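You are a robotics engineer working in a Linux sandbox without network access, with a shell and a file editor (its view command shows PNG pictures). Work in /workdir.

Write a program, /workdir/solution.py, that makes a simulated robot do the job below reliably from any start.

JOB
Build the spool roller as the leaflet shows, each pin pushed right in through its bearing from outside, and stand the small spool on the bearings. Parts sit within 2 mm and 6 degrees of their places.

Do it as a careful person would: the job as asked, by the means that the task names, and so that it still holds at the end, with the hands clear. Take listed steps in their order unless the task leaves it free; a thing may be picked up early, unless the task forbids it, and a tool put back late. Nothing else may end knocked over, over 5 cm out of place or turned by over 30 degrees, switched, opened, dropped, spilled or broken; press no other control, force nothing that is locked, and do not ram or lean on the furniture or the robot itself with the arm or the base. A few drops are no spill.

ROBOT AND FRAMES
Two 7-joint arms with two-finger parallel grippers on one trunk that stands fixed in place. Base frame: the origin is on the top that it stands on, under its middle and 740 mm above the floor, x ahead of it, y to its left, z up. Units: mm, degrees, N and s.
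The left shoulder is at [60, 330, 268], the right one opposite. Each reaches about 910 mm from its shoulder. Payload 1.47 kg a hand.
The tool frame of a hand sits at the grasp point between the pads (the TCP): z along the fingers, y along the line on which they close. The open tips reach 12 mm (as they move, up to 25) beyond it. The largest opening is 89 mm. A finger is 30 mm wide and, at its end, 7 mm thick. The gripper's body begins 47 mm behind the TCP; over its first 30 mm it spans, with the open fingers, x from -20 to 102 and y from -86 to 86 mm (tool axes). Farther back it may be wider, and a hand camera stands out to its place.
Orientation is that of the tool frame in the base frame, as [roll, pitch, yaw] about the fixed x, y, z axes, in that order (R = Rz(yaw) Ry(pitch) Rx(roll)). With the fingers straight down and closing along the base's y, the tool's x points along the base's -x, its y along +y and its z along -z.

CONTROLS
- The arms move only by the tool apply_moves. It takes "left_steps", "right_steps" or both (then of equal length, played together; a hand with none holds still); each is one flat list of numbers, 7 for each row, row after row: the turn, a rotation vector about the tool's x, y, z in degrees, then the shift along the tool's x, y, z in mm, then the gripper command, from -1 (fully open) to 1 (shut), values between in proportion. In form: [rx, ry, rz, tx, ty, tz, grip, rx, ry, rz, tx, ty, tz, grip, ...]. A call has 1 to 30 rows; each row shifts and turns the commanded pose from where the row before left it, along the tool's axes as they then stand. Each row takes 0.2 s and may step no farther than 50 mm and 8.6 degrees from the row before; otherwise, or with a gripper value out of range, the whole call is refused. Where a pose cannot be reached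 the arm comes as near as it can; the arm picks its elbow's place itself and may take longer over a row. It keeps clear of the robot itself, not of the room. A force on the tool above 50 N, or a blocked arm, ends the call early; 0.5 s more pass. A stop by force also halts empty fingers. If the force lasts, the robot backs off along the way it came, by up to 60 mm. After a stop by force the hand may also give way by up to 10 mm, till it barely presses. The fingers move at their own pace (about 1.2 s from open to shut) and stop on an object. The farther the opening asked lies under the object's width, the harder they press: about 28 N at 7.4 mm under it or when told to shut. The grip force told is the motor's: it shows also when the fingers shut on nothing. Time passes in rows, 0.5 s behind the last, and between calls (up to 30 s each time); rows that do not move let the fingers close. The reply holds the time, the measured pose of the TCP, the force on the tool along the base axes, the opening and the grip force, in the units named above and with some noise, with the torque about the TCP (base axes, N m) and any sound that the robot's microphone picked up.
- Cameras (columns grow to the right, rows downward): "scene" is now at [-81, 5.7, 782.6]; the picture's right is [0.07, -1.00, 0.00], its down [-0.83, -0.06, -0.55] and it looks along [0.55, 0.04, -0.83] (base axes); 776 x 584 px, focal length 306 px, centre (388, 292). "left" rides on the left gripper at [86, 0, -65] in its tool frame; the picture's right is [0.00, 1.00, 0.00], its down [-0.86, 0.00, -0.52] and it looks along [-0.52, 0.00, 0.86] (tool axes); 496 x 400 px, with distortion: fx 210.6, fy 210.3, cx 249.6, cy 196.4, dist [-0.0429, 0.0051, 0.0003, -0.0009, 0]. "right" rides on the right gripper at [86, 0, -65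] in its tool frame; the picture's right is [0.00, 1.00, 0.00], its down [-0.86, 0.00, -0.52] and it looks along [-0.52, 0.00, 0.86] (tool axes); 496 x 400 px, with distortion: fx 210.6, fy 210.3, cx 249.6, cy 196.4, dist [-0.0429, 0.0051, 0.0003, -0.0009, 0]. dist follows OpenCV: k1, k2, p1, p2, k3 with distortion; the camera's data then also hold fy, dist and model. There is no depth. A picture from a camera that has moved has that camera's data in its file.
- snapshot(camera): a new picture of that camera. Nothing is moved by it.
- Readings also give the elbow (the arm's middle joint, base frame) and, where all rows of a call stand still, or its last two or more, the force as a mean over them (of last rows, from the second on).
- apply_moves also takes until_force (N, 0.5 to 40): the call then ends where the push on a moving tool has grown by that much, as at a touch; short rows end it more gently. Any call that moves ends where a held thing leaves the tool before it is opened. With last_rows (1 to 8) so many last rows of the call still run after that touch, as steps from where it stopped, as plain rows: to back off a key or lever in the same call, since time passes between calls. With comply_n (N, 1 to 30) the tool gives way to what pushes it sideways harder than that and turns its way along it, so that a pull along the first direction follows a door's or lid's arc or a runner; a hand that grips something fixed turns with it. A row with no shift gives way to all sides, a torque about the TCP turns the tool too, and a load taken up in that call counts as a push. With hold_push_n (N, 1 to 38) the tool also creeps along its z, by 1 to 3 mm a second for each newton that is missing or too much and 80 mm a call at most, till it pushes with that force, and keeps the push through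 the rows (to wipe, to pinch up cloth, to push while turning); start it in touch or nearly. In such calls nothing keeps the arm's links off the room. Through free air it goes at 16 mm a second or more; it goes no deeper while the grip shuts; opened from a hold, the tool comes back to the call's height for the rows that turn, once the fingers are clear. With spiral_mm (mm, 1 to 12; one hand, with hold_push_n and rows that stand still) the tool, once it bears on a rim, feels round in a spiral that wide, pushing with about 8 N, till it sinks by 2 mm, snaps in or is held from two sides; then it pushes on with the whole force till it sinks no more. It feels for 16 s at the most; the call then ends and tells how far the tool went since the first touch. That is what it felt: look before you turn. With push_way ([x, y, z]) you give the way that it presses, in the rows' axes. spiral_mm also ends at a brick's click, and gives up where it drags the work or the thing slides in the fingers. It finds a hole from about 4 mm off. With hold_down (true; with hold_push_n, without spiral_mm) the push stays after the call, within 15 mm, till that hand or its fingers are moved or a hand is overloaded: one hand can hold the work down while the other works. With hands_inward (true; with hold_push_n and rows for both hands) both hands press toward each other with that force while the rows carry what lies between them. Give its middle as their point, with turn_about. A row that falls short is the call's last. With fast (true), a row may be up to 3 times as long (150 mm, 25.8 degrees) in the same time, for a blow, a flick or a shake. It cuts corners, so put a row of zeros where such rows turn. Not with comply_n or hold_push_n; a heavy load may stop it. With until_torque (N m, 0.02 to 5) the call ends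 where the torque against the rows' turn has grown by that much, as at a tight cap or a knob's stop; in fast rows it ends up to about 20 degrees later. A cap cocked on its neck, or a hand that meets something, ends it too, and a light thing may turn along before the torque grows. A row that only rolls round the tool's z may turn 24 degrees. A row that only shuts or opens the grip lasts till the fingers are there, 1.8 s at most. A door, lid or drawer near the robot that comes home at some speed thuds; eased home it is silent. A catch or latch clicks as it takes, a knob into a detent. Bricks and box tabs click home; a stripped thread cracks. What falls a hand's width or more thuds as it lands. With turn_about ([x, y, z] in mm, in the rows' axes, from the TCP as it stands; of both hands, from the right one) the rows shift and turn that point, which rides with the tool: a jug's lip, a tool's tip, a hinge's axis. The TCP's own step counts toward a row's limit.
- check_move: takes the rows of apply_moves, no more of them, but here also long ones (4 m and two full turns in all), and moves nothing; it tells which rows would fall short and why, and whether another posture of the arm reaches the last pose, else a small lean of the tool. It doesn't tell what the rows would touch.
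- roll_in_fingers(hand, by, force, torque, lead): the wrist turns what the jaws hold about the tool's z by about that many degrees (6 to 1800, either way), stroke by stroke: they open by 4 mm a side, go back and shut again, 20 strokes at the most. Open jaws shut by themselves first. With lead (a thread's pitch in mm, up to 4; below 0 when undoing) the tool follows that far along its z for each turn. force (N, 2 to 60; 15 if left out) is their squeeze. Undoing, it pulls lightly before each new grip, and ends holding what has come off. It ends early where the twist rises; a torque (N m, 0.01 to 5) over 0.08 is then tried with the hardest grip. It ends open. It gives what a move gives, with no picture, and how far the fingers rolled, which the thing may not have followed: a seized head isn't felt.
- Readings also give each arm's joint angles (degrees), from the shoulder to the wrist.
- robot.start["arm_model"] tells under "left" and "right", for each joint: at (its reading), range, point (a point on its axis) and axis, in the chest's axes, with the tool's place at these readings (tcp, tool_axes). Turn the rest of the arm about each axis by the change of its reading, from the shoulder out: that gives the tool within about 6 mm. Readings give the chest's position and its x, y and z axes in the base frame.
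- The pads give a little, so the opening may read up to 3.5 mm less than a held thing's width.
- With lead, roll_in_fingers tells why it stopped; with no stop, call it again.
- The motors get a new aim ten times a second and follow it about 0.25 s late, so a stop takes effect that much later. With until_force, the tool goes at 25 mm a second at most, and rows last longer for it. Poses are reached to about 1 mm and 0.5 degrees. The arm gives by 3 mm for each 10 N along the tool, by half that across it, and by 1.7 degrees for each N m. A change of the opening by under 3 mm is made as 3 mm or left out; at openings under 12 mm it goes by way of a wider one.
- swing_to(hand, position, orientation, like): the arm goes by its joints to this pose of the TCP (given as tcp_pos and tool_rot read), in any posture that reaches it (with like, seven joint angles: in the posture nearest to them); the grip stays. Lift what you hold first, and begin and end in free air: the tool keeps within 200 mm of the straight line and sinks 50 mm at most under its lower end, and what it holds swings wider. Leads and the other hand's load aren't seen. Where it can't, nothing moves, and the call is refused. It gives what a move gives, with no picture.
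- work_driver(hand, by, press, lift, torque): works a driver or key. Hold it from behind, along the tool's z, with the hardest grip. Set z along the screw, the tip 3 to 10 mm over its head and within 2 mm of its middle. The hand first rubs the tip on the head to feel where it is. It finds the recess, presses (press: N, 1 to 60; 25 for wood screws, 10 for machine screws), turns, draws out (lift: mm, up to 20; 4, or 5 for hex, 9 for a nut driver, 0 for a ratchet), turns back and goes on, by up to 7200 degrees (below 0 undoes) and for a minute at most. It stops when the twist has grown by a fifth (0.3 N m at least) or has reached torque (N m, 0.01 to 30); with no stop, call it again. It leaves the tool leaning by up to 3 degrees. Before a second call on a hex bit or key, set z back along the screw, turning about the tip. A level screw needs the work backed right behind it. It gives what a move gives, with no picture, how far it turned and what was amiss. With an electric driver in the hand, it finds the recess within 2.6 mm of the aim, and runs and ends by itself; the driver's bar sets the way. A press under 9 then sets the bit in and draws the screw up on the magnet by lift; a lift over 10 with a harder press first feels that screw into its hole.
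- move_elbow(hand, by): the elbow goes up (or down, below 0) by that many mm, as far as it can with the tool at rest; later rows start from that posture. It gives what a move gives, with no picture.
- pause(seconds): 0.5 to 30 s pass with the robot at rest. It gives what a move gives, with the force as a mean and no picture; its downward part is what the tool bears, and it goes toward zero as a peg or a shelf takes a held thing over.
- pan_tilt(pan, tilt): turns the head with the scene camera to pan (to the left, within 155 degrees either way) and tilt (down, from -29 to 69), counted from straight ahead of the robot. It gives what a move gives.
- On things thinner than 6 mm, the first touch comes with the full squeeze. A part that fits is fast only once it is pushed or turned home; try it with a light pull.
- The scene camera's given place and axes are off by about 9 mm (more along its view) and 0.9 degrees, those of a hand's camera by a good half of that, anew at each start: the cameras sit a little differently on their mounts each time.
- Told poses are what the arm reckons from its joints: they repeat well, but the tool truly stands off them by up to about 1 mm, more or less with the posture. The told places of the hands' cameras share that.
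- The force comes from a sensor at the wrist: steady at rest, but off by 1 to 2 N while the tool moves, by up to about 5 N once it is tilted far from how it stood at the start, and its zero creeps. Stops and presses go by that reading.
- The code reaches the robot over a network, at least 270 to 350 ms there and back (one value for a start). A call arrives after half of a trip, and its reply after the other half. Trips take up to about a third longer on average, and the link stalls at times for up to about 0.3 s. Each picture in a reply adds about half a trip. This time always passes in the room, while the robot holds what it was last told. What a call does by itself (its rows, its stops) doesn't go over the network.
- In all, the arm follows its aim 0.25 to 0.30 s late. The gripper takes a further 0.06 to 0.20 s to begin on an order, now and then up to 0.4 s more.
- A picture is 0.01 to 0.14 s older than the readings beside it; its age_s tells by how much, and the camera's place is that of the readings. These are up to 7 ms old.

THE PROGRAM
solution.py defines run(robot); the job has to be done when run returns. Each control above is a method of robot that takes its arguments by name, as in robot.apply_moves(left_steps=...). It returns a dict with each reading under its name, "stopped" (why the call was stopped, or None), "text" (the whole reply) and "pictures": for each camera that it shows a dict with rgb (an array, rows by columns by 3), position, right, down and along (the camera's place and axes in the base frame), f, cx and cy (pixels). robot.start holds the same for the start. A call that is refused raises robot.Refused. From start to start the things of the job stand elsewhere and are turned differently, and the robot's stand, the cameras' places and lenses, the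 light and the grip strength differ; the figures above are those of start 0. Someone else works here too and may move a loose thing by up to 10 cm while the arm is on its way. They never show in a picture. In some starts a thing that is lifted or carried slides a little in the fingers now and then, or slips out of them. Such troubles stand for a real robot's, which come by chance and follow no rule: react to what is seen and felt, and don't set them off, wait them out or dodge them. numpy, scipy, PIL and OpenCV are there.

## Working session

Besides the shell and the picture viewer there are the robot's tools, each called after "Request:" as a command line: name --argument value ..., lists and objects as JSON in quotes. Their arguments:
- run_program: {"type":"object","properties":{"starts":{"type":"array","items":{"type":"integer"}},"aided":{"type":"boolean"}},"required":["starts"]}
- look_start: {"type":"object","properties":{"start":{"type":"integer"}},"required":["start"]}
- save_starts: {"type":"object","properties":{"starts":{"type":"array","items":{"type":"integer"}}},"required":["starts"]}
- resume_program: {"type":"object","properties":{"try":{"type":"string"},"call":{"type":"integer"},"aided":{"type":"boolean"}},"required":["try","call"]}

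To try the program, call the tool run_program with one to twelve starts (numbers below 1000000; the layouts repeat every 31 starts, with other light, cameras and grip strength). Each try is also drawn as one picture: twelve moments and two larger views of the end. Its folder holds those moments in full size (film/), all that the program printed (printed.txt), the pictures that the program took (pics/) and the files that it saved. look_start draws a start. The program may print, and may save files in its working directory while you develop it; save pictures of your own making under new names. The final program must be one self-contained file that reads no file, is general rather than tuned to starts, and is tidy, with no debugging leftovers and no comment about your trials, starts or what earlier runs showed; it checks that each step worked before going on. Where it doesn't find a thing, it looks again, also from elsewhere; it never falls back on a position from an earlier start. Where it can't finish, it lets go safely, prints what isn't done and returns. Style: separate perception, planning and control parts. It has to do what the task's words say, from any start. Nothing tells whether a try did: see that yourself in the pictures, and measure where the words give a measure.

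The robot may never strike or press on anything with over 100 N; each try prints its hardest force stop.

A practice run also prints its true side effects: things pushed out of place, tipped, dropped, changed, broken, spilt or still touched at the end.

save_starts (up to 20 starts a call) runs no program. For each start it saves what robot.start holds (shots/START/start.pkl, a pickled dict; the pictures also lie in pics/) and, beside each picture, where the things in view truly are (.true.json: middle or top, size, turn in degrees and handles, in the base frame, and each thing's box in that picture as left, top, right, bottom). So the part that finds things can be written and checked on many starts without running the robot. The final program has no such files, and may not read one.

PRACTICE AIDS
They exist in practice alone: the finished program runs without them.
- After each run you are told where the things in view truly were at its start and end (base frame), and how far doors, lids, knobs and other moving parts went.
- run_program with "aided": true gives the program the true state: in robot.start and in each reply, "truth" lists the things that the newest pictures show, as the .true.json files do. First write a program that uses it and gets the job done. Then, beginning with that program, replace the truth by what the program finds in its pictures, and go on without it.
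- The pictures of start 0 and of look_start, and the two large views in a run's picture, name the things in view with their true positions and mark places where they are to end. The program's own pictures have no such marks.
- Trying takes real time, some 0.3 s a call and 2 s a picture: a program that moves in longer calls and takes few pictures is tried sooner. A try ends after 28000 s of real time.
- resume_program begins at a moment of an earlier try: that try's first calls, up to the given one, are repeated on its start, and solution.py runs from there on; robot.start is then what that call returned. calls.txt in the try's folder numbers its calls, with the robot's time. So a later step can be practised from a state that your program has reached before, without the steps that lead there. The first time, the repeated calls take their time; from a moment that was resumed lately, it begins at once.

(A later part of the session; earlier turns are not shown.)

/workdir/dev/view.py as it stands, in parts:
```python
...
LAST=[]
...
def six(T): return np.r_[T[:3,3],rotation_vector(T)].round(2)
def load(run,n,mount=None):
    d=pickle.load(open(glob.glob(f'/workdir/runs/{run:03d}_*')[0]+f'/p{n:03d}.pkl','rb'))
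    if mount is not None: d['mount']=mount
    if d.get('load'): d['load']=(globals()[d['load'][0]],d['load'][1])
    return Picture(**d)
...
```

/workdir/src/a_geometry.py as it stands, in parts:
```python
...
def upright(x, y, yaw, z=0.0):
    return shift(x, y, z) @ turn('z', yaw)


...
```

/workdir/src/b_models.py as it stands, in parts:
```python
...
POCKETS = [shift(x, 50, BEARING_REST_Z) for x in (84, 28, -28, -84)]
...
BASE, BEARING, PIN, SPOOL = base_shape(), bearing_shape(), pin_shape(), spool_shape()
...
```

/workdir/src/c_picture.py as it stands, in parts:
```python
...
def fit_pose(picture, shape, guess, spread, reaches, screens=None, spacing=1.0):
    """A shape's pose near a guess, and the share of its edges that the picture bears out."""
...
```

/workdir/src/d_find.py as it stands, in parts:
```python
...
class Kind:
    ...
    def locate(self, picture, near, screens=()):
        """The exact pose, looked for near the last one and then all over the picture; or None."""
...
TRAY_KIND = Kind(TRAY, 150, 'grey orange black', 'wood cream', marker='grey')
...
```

View /workdir/pics/m.png

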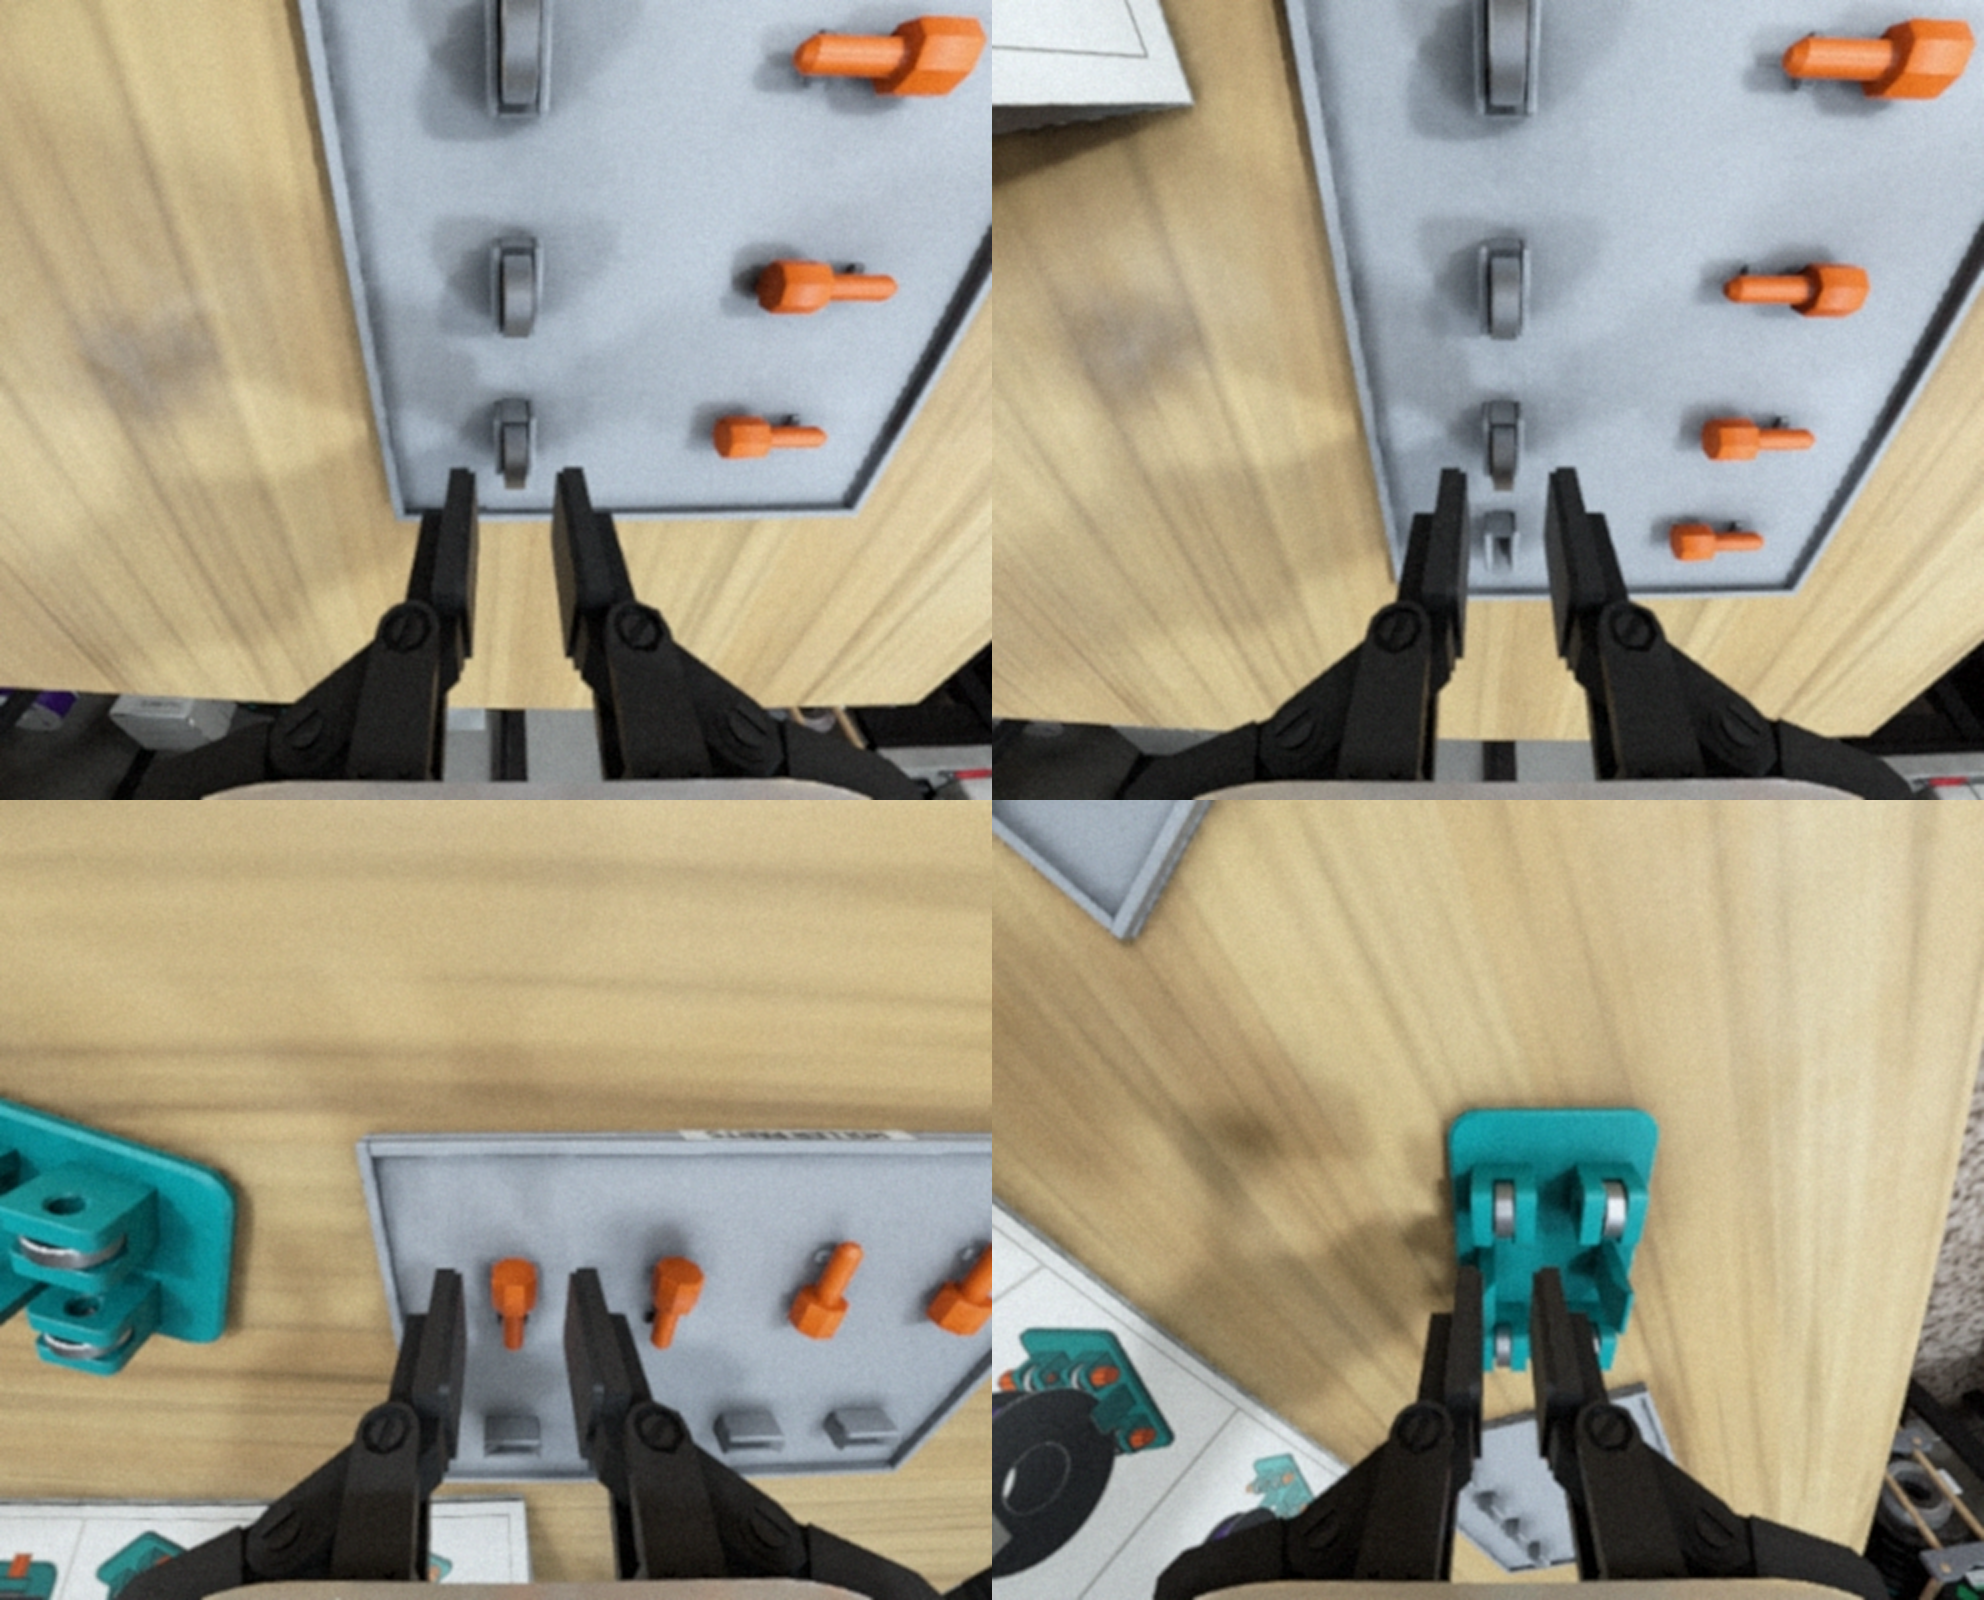

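```bash
cd /workdir && python3 - <<'E'
import json,glob
for n in (21,0,9):
    for t in json.load(open(glob.glob(f'shots/{n}/pics/*scene.true.json')[0])):
        print(n,{k:v for k,v in t.items() if k!='box'})
E
cat dev/t3.py; python3 - <<'E'
import cv2,numpy as np,glob
ims=[cv2.imread(glob.glob(f'/workdir/shots/{n}/pics/*scene.png')[0]) for n in (0,9,29,11)]
cv2.imwrite('/workdir/pics/m.png',np.vstack([np.hstack(ims[:2]),np.hstack(ims[2:])]))
E
```

```text
exec(open('/workdir/dev/view.py').read())
import json,time
for s in map(int,sys.argv[1:]):
    st=pickle.load(open(f'shots/{s}/start.pkl','rb'))
    t={x['name']:x for x in json.load(open(f'shots/{s}/pics/000_scene.true.json'))['things']}
    p=Picture(st['pictures']['scene']);free=p.free_of();out=f'{s:2d}'
    for name,k in (('leaflet',LEAFLET_KIND),('roller base',BASE_KIND),('small spool',SPOOL_KIND),('roller parts tray',TRAY_KIND)):
        t0=time.time();P,m=k.search(p,free)
        if P is None or name not in t: out+=f' | {name} none {m:.2f}';continue
        out+=f" | {P[0,3]-t[name]['centre'][0]:4.0f}{P[1,3]-t[name]['centre'][1]:4.0f}{wrap(heading(P)-t[name]['yaw'],k.period):4.0f} m{m:.2f} {time.time()-t0:.1f}s"
        if m>.5: free&=~p.silhouette(k.shape,P)
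    print(out,flush=True)Traceback (most recent call last):
  File "<stdin>", line 4, in <module>
AttributeError: 'str' object has no attribute 'items'
```

View /workdir/pics/m.png

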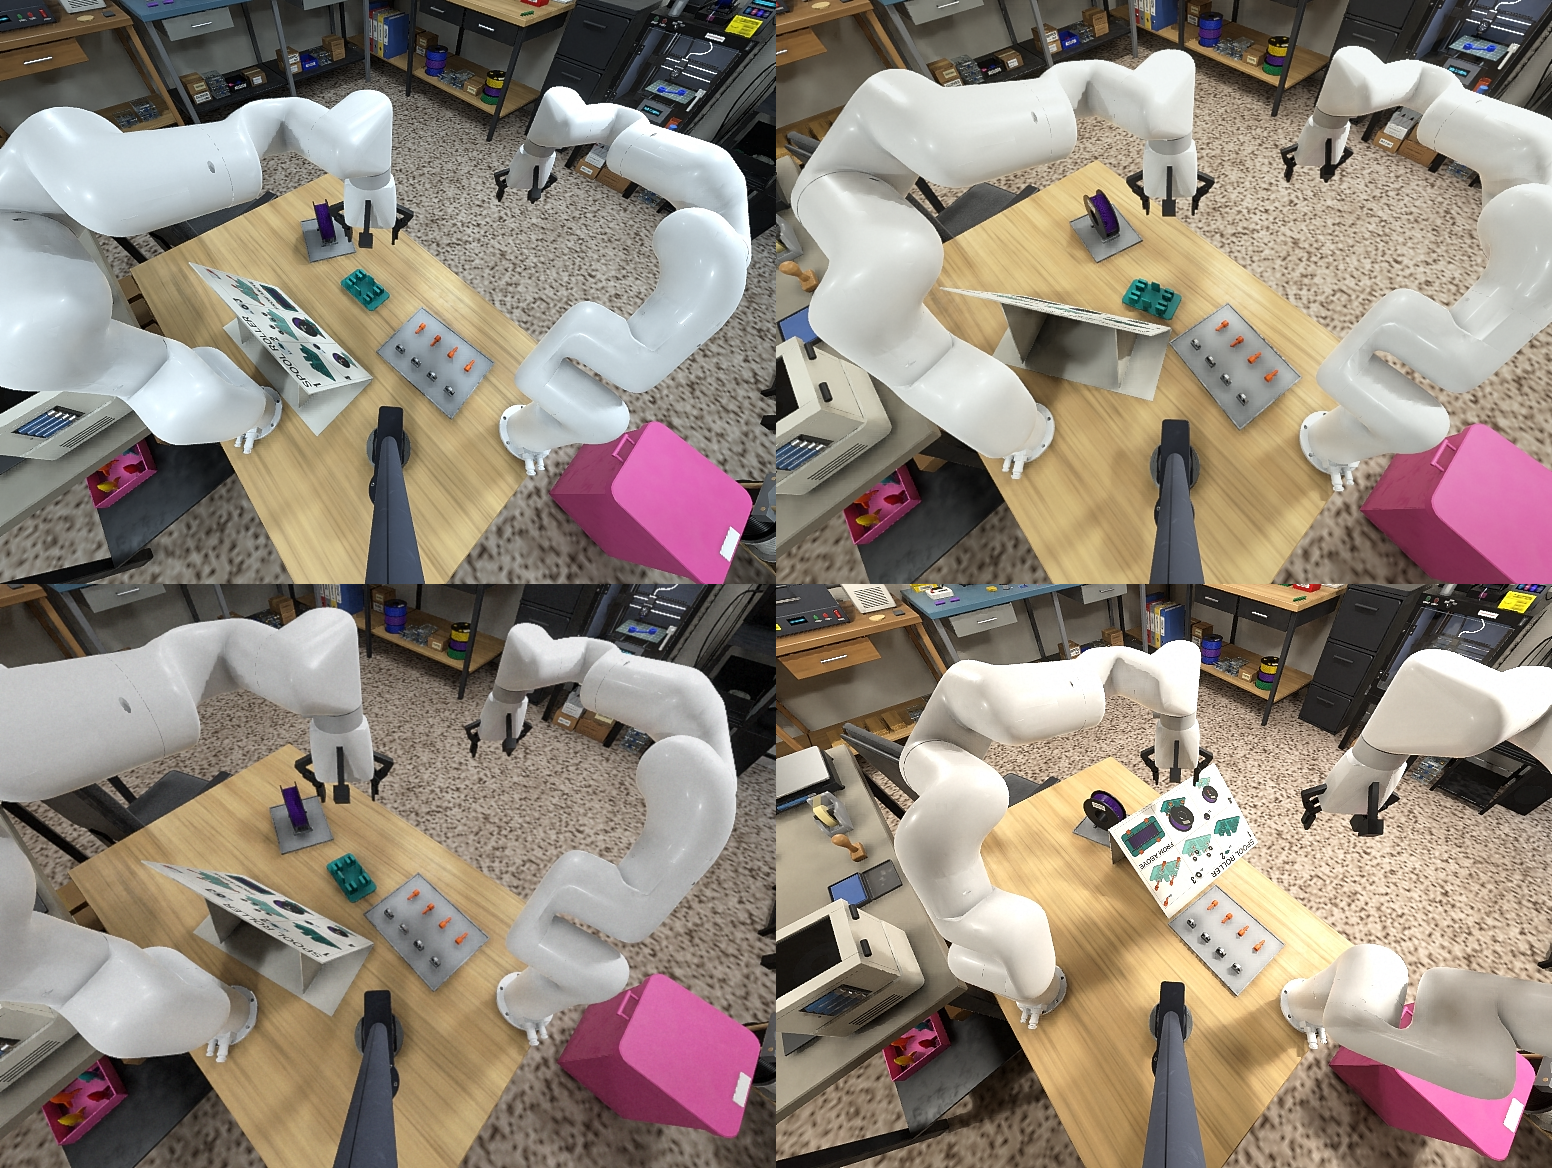

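```bash
cd /workdir && cat runs/008_start21/printed.txt | cut -c1-200 | head -40; cat > /tmp/v.py <<'E'
exec(open('/workdir/dev/view.py').read())
T=upright(446,-317,92)
import time
for n in (3,7,11,15):
    p=load(8,n)
    t0=time.time();T2=TRAY_KIND.locate(p,T);print(n,None if T2 is None else six(T2),LAST[1:3],time.time()-t0)
    for k in POCKETS:
        K,s=fit_pose(p,BEARING,T@k,[2,2,.5,0,0,1],[3,2,1.5],spacing=.7);print('   ',six(inv(T@k)@K),round(s,2))
E
python3 /tmp/v.py
```

```text
calib [ 6.39 -4.65 -0.15  0.21 -0.12  0.43] 0.9366515837104072
base 2 [512.72 -57.83   0.09   0.04  -0.03  69.27] 0.8
bearing 3 [ 399.18 -401.96   20.93    0.      0.     91.93] 0.8360655737704918
down [ 0.11 -0.2   0.4   0.    0.2  -0.  ] [ 398.8 -401.9   47.1] F [ 0.11 -0.3  -0.1 ] T [-0.07 -0.01  0.01] 21.9 0.0  []
grip [ 0.1 -0.1  0.2 -0.1  0.1  0. ] [ 398.9 -401.9   47.3] F [-0.09 -0.2  -0.5 ] T [-0.06  0.01 -0.  ] 7.1 27.8  []
 [ 0.1 -0.1  0.2 -0.1  0.1  0. ] [ 398.9 -401.9   47.3] F [-0.1  0.1 -0.2] T [-0.03 -0.   -0.  ] 6.8 28.1  []
up [ 0.2  -0.09 -0.3  -0.1   0.1   0.  ] [ 398.9 -401.8  102.8] F [-0.1 -0.  -0. ] T [-0.03  0.03  0.01] 6.8 28.5  []
base 4 [513.01 -58.34   0.32   0.14   0.03  69.3 ] 0.82
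over [-0.36 -0.4   0.1   0.2   0.1   0.07] [ 517.7 -102.9   77.2] F [-0.15  0.16 -0.2 ] T [ 0.01  0.03 -0.  ] 6.8 28.0  []
in [-0.32  0.24 -0.01  0.2   0.1   0.19] [ 518.6 -103.5   59.3] F [-0.13 -0.06 -0.5 ] T [-0.03  0.03 -0.  ] 6.8 27.7 stopped in row 6 (right hand): the force on the tool changed by as muc []
 [-0.39  0.05 -0.01  0.2   0.1   0.09] [ 518.4 -103.5   59.3] F [-0.15  0.16 -0.2 ] T [0.03 0.03 0.01] 6.8 27.3  []
open [-0.48  0.09 -0.61  0.2   0.1   0.09] [ 518.4 -103.6   61.4] F [-0.11 -0.28  0.1 ] T [-0.06  0.02 -0.  ] 13.6 0.1  []
bearing 7 [ 397.31 -345.91   20.98    0.      0.     91.94] 0.7967213114754098
down [-0.41  0.29 -0.2  -0.1   0.   -0.1 ] [ 397.3 -346.4   47.7] F [-0.1 -0.  -0.2] T [-0.02  0.03  0.  ] 22.8 0.0  []
grip [-0.31  0.29 -0.1  -0.1   0.   -0.2 ] [ 397.3 -346.3   47.6] F [-0.2  -0.11 -0.3 ] T [-0.03  0.03  0.01] 7.1 27.9  []
 [-0.31  0.19 -0.1  -0.1   0.   -0.2 ] [ 397.2 -346.3   47.6] F [-0.1 -0.  -0.1] T [-0.01 -0.   -0.  ] 7.1 27.6  []
up [-0.1 -0.1 -0.9 -0.1  0.  -0.2] [ 396.9 -346.1  103.4] F [-0.29 -0.31 -0.1 ] T [-0.06  0.04  0.  ] 7.1 27.6  []
base 8 [513.17 -58.42   0.39   0.08   0.07  69.21] 0.86
over [ 0.15  0.18 -0.1  -0.2   0.1  -0.2 ] [479.5 -88.3  77.4] F [-0.26 -0.12 -0.2 ] T [-0.01  0.05  0.  ] 7.1 27.6  []
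in [ 0.18 -0.02 -0.   -0.1   0.1  -0.27] [479.4 -88.2  59.5] F [-0.27  0.42 -0.8 ] T [0.08 0.02 0.  ] 7.1 27.3 stopped in row 6 (right hand): the force on the tool changed by as muc []
 [ 0.05 -0.08 -0.   -0.1   0.1   0.23] [479.3 -88.3  59.5] F [-0.06  0.13 -0.4 ] T [0.02 0.02 0.  ] 7.1 27.8  []
open [ 0.02 -0.18  0.7  -0.1   0.1   0.23] [479.2 -88.3  60.3] F [-0.16 -0.15 -0.2 ] T [-0.02  0.03  0.  ] 13.6 0.1  []
bearing 11 [ 395.18 -289.97   20.89    0.      0.     92.22] 0.8819672131147541
down [ 0.2   0.11  0.2  -0.1  -0.1   0.2 ] [ 395.1 -289.8   47.3] F [-0.2   0.09  0.1 ] T [-0.    0.04  0.02] 22.8 0.1  []
grip [ 0.2   0.01  0.2  -0.1  -0.1   0.1 ] [ 395.  -289.8   47.3] F [-0.2  -0.11 -0.5 ] T [-0.02  0.04  0.01] 7.1 27.9  []
 [ 0.2   0.01  0.2  -0.1  -0.1   0.1 ] [ 395.  -289.8   47.3] F [ 0.2  -0.09 -0.2 ] T [-0.02 -0.03  0.01] 7.1 28.3  []
up [ 0.21 -0.29  0.   -0.1  -0.1   0.1 ] [ 394.7 -289.8  102.5] F [-0.41  0.29  0.2 ] T [0.03 0.06 0.01] 7.1 27.8  []
base 12 [513.07 -58.27   0.05   0.11  -0.01  69.32] 0.74
over [-0.21  0.03  0.4   0.1  -0.1   0.11] [547.  -28.7  76.9] F [ 0.02 -0.22  0.  ] T [-0.05 -0.    0.  ] 6.8 27.9  []
in [-0.19  0.49  0.01  0.1  -0.1   0.09] [547.3 -28.7  59.4] F [-0.49 -0.46 -0.7 ] T [-0.03  0.03 -0.  ] 6.8 27.8 stopped in row 6 (right hand): the force on the tool changed by as muc []
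 [-0.06  0.55  0.01  0.1  -0.1   0.19] [547.4 -28.6  59.4] F [-0.16 -0.15 -0.1 ] T [-0.03  0.01 -0.01] 6.8 28.4  []
open [-0.16  0.58 -0.29  0.1  -0.1   0.09] [547.4 -28.7  61.2] F [-0.09  0.04  0.2 ] T [-0.02  0.02  0.02] 13.6 0.0  []
bearing 15 [ 392.99 -233.83   20.88    0.      0.     91.93] 0.8885245901639345
down [ 0.01 -0.2  -0.2   0.2  -0.2  -0.1 ] [ 392.8 -234.    47.7] F [-0.09 -0.2  -0.2 ] T [-0.05  0.02  0.  ] 22.8 0.1  []
grip [ 0.01 -0.2  -0.3   0.2  -0.2  -0.1 ] [ 392.8 -234.    47.8] F [ 0.  -0.1 -0.3] T [-0.01  0.01  0.  ] 7.1 27.9  []
 [ 0.01 -0.2  -0.3   0.2  -0.2  -0.1 ] [ 392.8 -234.    47.8] F [ 0.21 -0.19 -0.4 ] T [-0.02 -0.01  0.  ] 7.1 27.9  []
up [-0.1  0.1 -0.4  0.2 -0.2 -0.1] [ 393.1 -234.1  102.9] F [-0.2   0.09 -0.3 ] T [0.01 0.03 0.02] 7.1 27.8  []
base 16 [512.86 -58.39  -0.1    0.29   0.11  69.  ] 0.79
over [ 0.32  0.65 -0.1   0.    0.   -0.28] [508.3 -13.4  77.4] F [-0.13 -0.06 -0.2 ] T [-0.02  0.03 -0.  ] 7.1 28.2  []
in [ 0.5   0.26 -0.   -0.1   0.1  -0.03] [508.1 -13.2  59.4] F [-0.16 -0.15 -0.5 ] T [-0.   -0.03  0.01] 7.1 28.4 stopped in row 6 (right hand): the force on the tool changed by as muc []
3 [ 446.31 -317.01    0.06   -0.14   -0.08   92.06] [np.float64(0.8073170731707318), 0.9883573319458725] 0.16002202033996582
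    [ 0. -0.  0.  0.  0. -0.] 0.0
    [-0.16  0.24 -0.01  0.    0.    0.47] 0.99
    [-0.12 -0.17 -0.19  0.    0.    0.48] 0.87
    [ 0.7  -0.24 -0.1   0.    0.   -0.07] 0.85
7 [ 449.67 -321.19   -1.94    0.06    0.18   92.04] [np.float64(0.7209876543209877), 0.8133480050311472] 0.16059303283691406
    [-0.04  0.29 -0.03  0.    0.    0.95] 1.0
    [-0.12 -0.01 -0.14  0.    0.    0.03] 0.83
    [ 0.79 -0.33 -0.04  0.    0.   -0.09] 0.8
    [-1.9   0.1   0.19  0.    0.   -0.23] 0.83
11 [ 446.35 -316.51    0.11   -0.16    0.04   92.12] [np.float64(0.6732495511669659), 0.9485191517421894] 0.17568635940551758
    [ 0.02 -0.04 -0.15  0.    0.    0.23] 0.87
    [ 0.76 -0.16 -0.14  0.    0.    0.22] 0.88
    [-2.07  0.19  0.18  0.    0.    0.01] 0.78
    [ 0.  0.  0.  0.  0. -0.] 0.0
15 [ 446.12 -320.23    0.3    -0.27    0.02   92.01] [np.float64(0.7381889763779528), 0.9242051557349314] 0.1604602336883545
    [ 0.96  0.07 -0.13  0.    0.   -0.07] 0.89
    [-1.73  0.55  0.16  0.    0.   -0.08] 0.8
    [ 0.  0.  0.  0.  0. -0.] 0.0
    [ 0.  0.  0.  0.  0. -0.] 0.0
```

```bash
cd /workdir && ls -la . src dev && cat src/a_geometry.py src/b_models.py
```

```text
.:
total 72
drwxr-xr-x  8 agent agent  4096 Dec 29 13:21 .
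drwxr-xr-x 22 root  root   4096 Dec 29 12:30 ..
drwxr-xr-x  2 agent agent  4096 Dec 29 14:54 dev
drwxr-xr-x  2 agent agent  4096 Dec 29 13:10 pics
drwxr-xr-x 23 agent agent  4096 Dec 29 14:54 runs
drwxr-xr-x 36 agent agent  4096 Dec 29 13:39 shots
-rw-r--r--  1 agent agent 36524 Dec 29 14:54 solution.py
drwxr-xr-x  2 agent agent  4096 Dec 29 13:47 src
drwxr-xr-x  3 agent agent  4096 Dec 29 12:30 start0
-rw-r--r--  1 agent agent   474 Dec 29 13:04 tab.py

dev:
total 132
drwxr-xr-x 2 agent agent  4096 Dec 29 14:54 .
drwxr-xr-x 8 agent agent  4096 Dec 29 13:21 ..
-rw-r--r-- 1 agent agent   823 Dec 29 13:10 crop.py
-rw-r--r-- 1 agent agent  1075 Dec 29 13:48 dbg.py
-rw-r--r-- 1 agent agent  1260 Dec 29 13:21 e1.py
-rw-r--r-- 1 agent agent  1000 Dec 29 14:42 e10.py
-rw-r--r-- 1 agent agent  1524 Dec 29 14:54 e11.py
-rw-r--r-- 1 agent agent   430 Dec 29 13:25 e2.py
-rw-r--r-- 1 agent agent  1311 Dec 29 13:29 e3.py
-rw-r--r-- 1 agent agent  1102 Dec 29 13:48 e4.py
-rw-r--r-- 1 agent agent  1085 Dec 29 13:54 e5.py
-rw-r--r-- 1 agent agent   663 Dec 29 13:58 e6.py
-rw-r--r-- 1 agent agent  1295 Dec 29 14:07 e7.py
-rw-r--r-- 1 agent agent   994 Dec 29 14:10 e8.py
-rw-r--r-- 1 agent agent  1089 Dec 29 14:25 e9.py
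-rw-r--r-- 1 agent agent   854 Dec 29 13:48 exp_common.py
-rw-r--r-- 1 agent agent   985 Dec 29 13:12 f1.py
-rw-r--r-- 1 agent agent  2009 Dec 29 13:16 f2.py
-rw-r--r-- 1 agent agent  1133 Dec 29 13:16 f3.py
-rw-r--r-- 1 agent agent 11100 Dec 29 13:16 fit0.py
-rw-r--r-- 1 agent agent  2286 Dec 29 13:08 kin0.py
-rw-r--r-- 1 agent agent  1942 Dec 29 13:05 lib0.py
-rw-r--r-- 1 agent agent    90 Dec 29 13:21 mk.sh
-rw-r--r-- 1 agent agent   615 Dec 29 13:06 mont.py
-rw-r--r-- 1 agent agent  1110 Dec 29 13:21 t1.py
-rw-r--r-- 1 agent agent   388 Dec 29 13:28 t2.py
-rw-r--r-- 1 agent agent   803 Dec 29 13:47 t3.py
-rw-r--r-- 1 agent agent  1492 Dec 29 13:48 view.py
-rw-r--r-- 1 agent agent  3587 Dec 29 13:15 x1.pkl
-rw-r--r-- 1 agent agent  5606 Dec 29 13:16 x2.pkl

src:
total 48
drwxr-xr-x 2 agent agent 4096 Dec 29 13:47 .
drwxr-xr-x 8 agent agent 4096 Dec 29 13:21 ..
-rw-r--r-- 1 agent agent 5993 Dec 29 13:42 a_geometry.py
-rw-r--r-- 1 agent agent 5182 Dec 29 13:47 b_models.py
-rw-r--r-- 1 agent agent 9242 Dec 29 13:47 c_picture.py
-rw-r--r-- 1 agent agent 6924 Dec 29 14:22 d_find.py
-rw-r--r-- 1 agent agent 3444 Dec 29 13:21 e_control.py
"""Builds the spool roller: four bearings into the forks, four pins through them, the spool on top.

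Parts of this file: geometry, part models, perception, planning, control, the job.
Lengths are mm, angles degrees, forces N; a pose is a 4 x 4 matrix in the robot's base frame.
"""
import itertools
from functools import cached_property

import cv2
import numpy as np
from numpy.linalg import inv, norm
from scipy.spatial.transform import Rotation


# ======================================================================================
# Geometry
# ======================================================================================

def frame(position=(0, 0, 0), rotation=None):
    pose = np.eye(4)
    pose[:3, 3] = position
    if rotation is not None:
        pose[:3, :3] = rotation
    return pose


def shift(x=0.0, y=0.0, z=0.0):
    return frame((x, y, z))


def turn(axis, angle):
    return frame(rotation=Rotation.from_euler(axis, angle, degrees=True).as_matrix())


def twist(six):
    """The pose given by a shift and a rotation vector."""
    return frame(six[:3], Rotation.from_rotvec(six[3:], degrees=True).as_matrix())


def rotation_vector(pose):
    return Rotation.from_matrix(pose[:3, :3]).as_rotvec(degrees=True)


def upright(x, y, yaw, z=0.0):
    return shift(x, y, z) @ turn('z', yaw)


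def heading(pose):
    return float(np.degrees(np.arctan2(pose[1, 0], pose[0, 0])))


def wrap(angle, period=360.0):
    return (angle + period / 2) % period - period / 2


def moved(pose, points):
    return np.asarray(points, float) @ pose[:3, :3].T + pose[:3, 3]


def apart(a, b):
    """How far two poses stand from each other."""
    return float(norm(a[:3, 3] - b[:3, 3]))


def unit(vectors):
    return vectors / np.maximum(norm(vectors, axis=-1, keepdims=True), 1e-9)


FINGERS_DOWN = turn('x', 180)


class Shape:
    """A union of convex solids, with the edges by which it is recognised in a picture."""

    def __init__(self):
        self.normals, self.offsets, self.first_plane = np.zeros((0, 3)), np.zeros(0), []
        self.edges, self.corners = np.zeros((0, 4, 3)), []

    def loft(self, a, b, edges='abs'):
        """Adds the solid between two rings; edges picks those of ring a, ring b and the sides."""
        middle = (a.mean(0) + b.mean(0)) / 2
        next_a, next_b = np.roll(a, -1, 0), np.roll(b, -1, 0)

        def outward(normal, point):
            return unit(normal) * np.sign(((point - middle) * normal).sum(-1, keepdims=True))

        sides = outward(np.cross(next_b - a, b - next_a), (a + b) / 2)
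        cap_a = outward(np.cross(a - a.mean(0), next_a - a.mean(0)).sum(0), a[0])
        cap_b = outward(np.cross(b - b.mean(0), next_b - b.mean(0)).sum(0), b[0])
        self.first_plane.append(len(self.normals))
        self.normals = np.vstack([self.normals, cap_a, cap_b, sides])
        self.offsets = np.r_[self.offsets, cap_a @ a[0], cap_b @ b[0], (sides * a).sum(1)]
        self.corners.append(np.vstack([a, b]))
        kinds = {'a': (a, next_a, cap_a, sides), 'b': (b, next_b, cap_b, sides),
                 's': (a, b, np.roll(sides, 1, 0), sides)}
        for kind in edges:
            self.edges = np.vstack([self.edges, np.stack(np.broadcast_arrays(*kinds[kind]), 1)])
        return self

    def prism(self, outline, axis, start, end, edges='abs', mirror=(1, 1, 1)):
        return self.loft(ring(outline, axis, start) * mirror, ring(outline, axis, end) * mirror, edges)

    def box(self, xs, ys, zs, edges='abs'):
        return self.prism(rectangle(xs, ys), 2, zs[0], zs[1], edges)

    def mark(self, loop, normal):
        """Adds a closed line on a face, such as the rim of a hole."""
        line = np.broadcast_arrays(loop, np.roll(loop, -1, 0), np.array(normal, float), np.zeros(3))
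        self.edges = np.vstack([self.edges, np.stack(line, 1)])
        return self

    def hides(self, eye, points):
        """Which points the shape hides from the eye."""
        rate = (points - eye) @ self.normals.T
        reach = (self.offsets - 0.12 - self.normals @ eye) / np.where(abs(rate) < 1e-9, 1e-9, rate)
        enter = np.maximum.reduceat(np.where(rate < 0, reach, -1e9), self.first_plane, axis=1)
        leave = np.minimum.reduceat(np.where(rate >= 0, reach, 1e9), self.first_plane, axis=1)
        return ((enter < leave) & (enter < 1) & (leave > 0)).any(1)

    def edge_points(self, eye, spacing, outline_only=False):
        """Points on the edges that the eye sees, and the edges' directions there."""
        a, b, face0, face1 = self.edges.transpose(1, 0, 2)
        front0, front1 = ((eye - a) * face0).sum(1) > 0, ((eye - a) * face1).sum(1) > 0
        crease = front0 & front1 & ((face0 * face1).sum(1) < 0.8)
        used = np.flatnonzero((front0 != front1) | crease)
        counts = np.maximum(1, np.round(norm(b - a, axis=1)[used] / spacing)).astype(int)
        index = np.repeat(used, counts)
        share = np.concatenate([[]] + [(np.arange(n) + 0.5) / n for n in counts])
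        points = a[index] + share[:, None] * (b - a)[index]
        outward = (face0 + face1)[index]
        if outline_only:
            sight = unit(points - eye)
            aside = unit(outward - sight * (outward * sight).sum(1, keepdims=True))
            seen = ~self.hides(eye, eye + 3 * (points + 0.5 * aside - eye))
        else:
            seen = ~self.hides(eye, points + 0.25 * outward)
        return points[seen], unit(b - a)[index][seen]


def arc(x, y, radius, start, end, count):
    angles = np.radians(np.linspace(start, end, count))
    return list(zip(x + radius * np.cos(angles), y + radius * np.sin(angles)))


def circle(x, y, radius, count, phase=0.0):
    return arc(x, y, radius, phase, phase + 360 - 360 / count, count)


def rectangle(xs, ys):
    return [(xs[0], ys[0]), (xs[1], ys[0]), (xs[1], ys[1]), (xs[0], ys[1])]


def ring(outline, axis, level):
    """A flat outline set at a level along an axis."""
    return np.insert(np.array(outline, float), axis, level, axis=1)


# ======================================================================================
# Part models
# ======================================================================================
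# Roller base: origin on the table under its middle, x along its length, y along the pins.
FORK_X, SLOT_Y, FORK_FACE_Y = 40.0, 21.0, 33.0
CHEEK_TOP, AXLE_Z, TAB_TOP = 33.8, 26.0, 44.0
FORKS = list(itertools.product((-1, 1), (-1, 1)))
# Bearing: origin in its middle, y along its axis.
BEARING_RADIUS, BEARING_WIDTH, BEARING_REST_Z = 11.0, 7.0, 21.0
# Pin: origin on its axis where head and shaft meet, x toward the tip.
HEAD_LENGTH, HEAD_WIDTH, SHAFT_LENGTH, PIN_REST_Z = 14.0, 15.0, 24.0, 11.5
# Spool: origin in its middle, y along its axis.
SPOOL_RADIUS, SPOOL_WIDTH, SPOOL_REST_Z = 70.0, 46.0, 75.5
SPOOL_SEATED_Z = AXLE_Z + np.sqrt((SPOOL_RADIUS + BEARING_RADIUS) ** 2 - FORK_X ** 2)
# Parts tray: origin on the table under its middle, x along the rows, y toward the bearings' pockets.
TRAY_FLOOR, TRAY_RIM = 4.0, 9.0
POCKETS = [shift(x, 50, BEARING_REST_Z) for x in (84, 28, -28, -84)]
# Gripper, in the tool frame.
FULL_OPENING, FINGER_HALF_WIDTH = 89.0, 15.0
CAMERA_MOUNT = frame((86, 0, -65), Rotation.from_euler('xyz', (-31.15, 0, 90), degrees=True).as_matrix())


def base_shape():
    plate = [point for k, (sx, sy) in enumerate(((1, 1), (-1, 1), (-1, -1), (1, -1)))
             for point in arc(sx * 62.8, sy * 30.8, 12.2, 90 * k, 90 * k + 90, 6)]
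    shape = Shape().prism(plate, 2, 6.2, 7.0, 'b')
    cheek = ([(27.2, 7), (52.85, 7)] + arc(48.85, CHEEK_TOP - 4, 4, 0, 90, 5)
             + arc(31.2, CHEEK_TOP - 4, 4, 90, 180, 5))
    for sx, sy in FORKS:
        mirror = (sx, sy, 1)
        shape.prism(cheek, 1, 9, 17, mirror=mirror).prism(cheek, 1, 25.1, 32.9, mirror=mirror)
        shape.prism(rectangle((27.2, 52.85), (7, 22.9)), 1, 16.5, 25.6, 's', mirror)
    tab = [(24.6, 7), (31.05, 7), (31.05, TAB_TOP), (28.8, TAB_TOP), (24.6, 36.2)]
    for sy in (-1, 1):
        shape.prism(tab, 0, -12, 12, mirror=(1, sy, 1))
    return shape


def bearing_shape():
    shape = Shape().prism(circle(0, 0, BEARING_RADIUS, 32), 1, -BEARING_WIDTH / 2, BEARING_WIDTH / 2)
    for side, seal_rim in itertools.product((-1, 1), (5.4, 9.6)):
        shape.mark(ring(circle(0, 0, seal_rim, 24), 1, side * BEARING_WIDTH / 2), (0, side, 0))
    return shape


def pin_shape():
    shaft = circle(0, 0, 3.8, 24)
    shape = Shape().prism(circle(0, 0, 8.0, 8, 22.5), 0, 0.2 - HEAD_LENGTH, 0)
    shape.prism(shaft, 0, -0.5, SHAFT_LENGTH - 2.35, 'bs')
    return shape.loft(ring(shaft, 0, SHAFT_LENGTH - 2.35), ring(circle(0, 0, 2, 24), 0, SHAFT_LENGTH), 'bs')


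def spool_shape():
    shape = Shape().prism(circle(0, 0, 58.4, 48), 1, -18.7, 18.7)
    for side in (-1, 1):
        shape.prism(circle(0, 0, SPOOL_RADIUS, 60), 1, side * 19, side * SPOOL_WIDTH / 2)
    return shape


def tray_shape():
    shape = Shape().box((-130, 130), (-100, 100), (0, TRAY_FLOOR), '')
    for side in (-1, 1):
        shape.box((-130, 130), (side * 96, side * 100), (0, TRAY_RIM), 'ab')
        shape.box((side * 126, side * 130), (-100, 100), (0, TRAY_RIM), 'ab')
    return shape.mark(ring(rectangle((-125.8, 125.8), (-95.8, 95.8)), 2, TRAY_FLOOR), (0, 0, 1))


def leaflet_shape():
    shape = Shape().prism([(-96.5, 0), (-92, 0), (55, 263), (52, 265)], 0, -210, 210)
    shape.box((-210, 210), (-94, 96.5), (0, 2), 'b')
    for x in (-140, 140):
        shape.prism([(-93, 0), (96, 0), (15, 235)], 0, x - 1, x + 1, '')
    return shape


def tip_reach(opening):
    """How far the finger tips reach beyond the TCP; they swing on links as they open."""
    return -31.3 + float(np.sqrt(54.85 ** 2 - (opening / 2 - 8.9) ** 2))


def finger_shape(opening):
    inner, tip, shape = opening / 2 + 0.2, tip_reach(opening), Shape()
    for side in (-1, 1):
        shape.box((-14.75, 14.75), (side * inner, side * (inner + 7)), (tip - 32, tip), 'bs')
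        shape.box((-7.8, 7.8), (side * (inner + 6), side * (inner + 13.6)), (tip - 32, tip - 10.4), 'bs')
    return shape


def gripper_screen(opening, margin):
    """All of the gripper that stands in its own camera's view, grown by a margin."""
    inner, tip, shape = opening / 2 - margin, tip_reach(opening) + margin, Shape()
    for side in (-1, 1):
        shape.box((-15 - margin, 15 + margin), (side * inner, side * (inner + 7 + 2 * margin)), (-60, tip))
        shape.box((-8 - margin, 8 + margin), (side * inner, side * (inner + 14 + 2 * margin)), (-60, tip - 10))
    links = [(side * (inner + out), z) for side, order in ((1, 1), (-1, -1))
             for out, z in ((20, tip - 38), (50, -44), (50, -62))[::order]]
    return shape.prism(links, 0, -16, 16).box((-40, 40), (-52, 52), (-62, -43))


BASE, BEARING, PIN, SPOOL = base_shape(), bearing_shape(), pin_shape(), spool_shape()
TRAY, LEAFLET = tray_shape(), leaflet_shape()


def bearing_seat(fork):
    """A bearing's place in a fork, in the base's frame."""
    return shift(fork[0] * FORK_X, fork[1] * SLOT_Y, AXLE_Z)


def pin_seat(fork):
    """A pin's place in a fork, in the base's frame."""
    return upright(fork[0] * FORK_X, fork[1] * FORK_FACE_Y, -90 * fork[1], AXLE_Z)
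```

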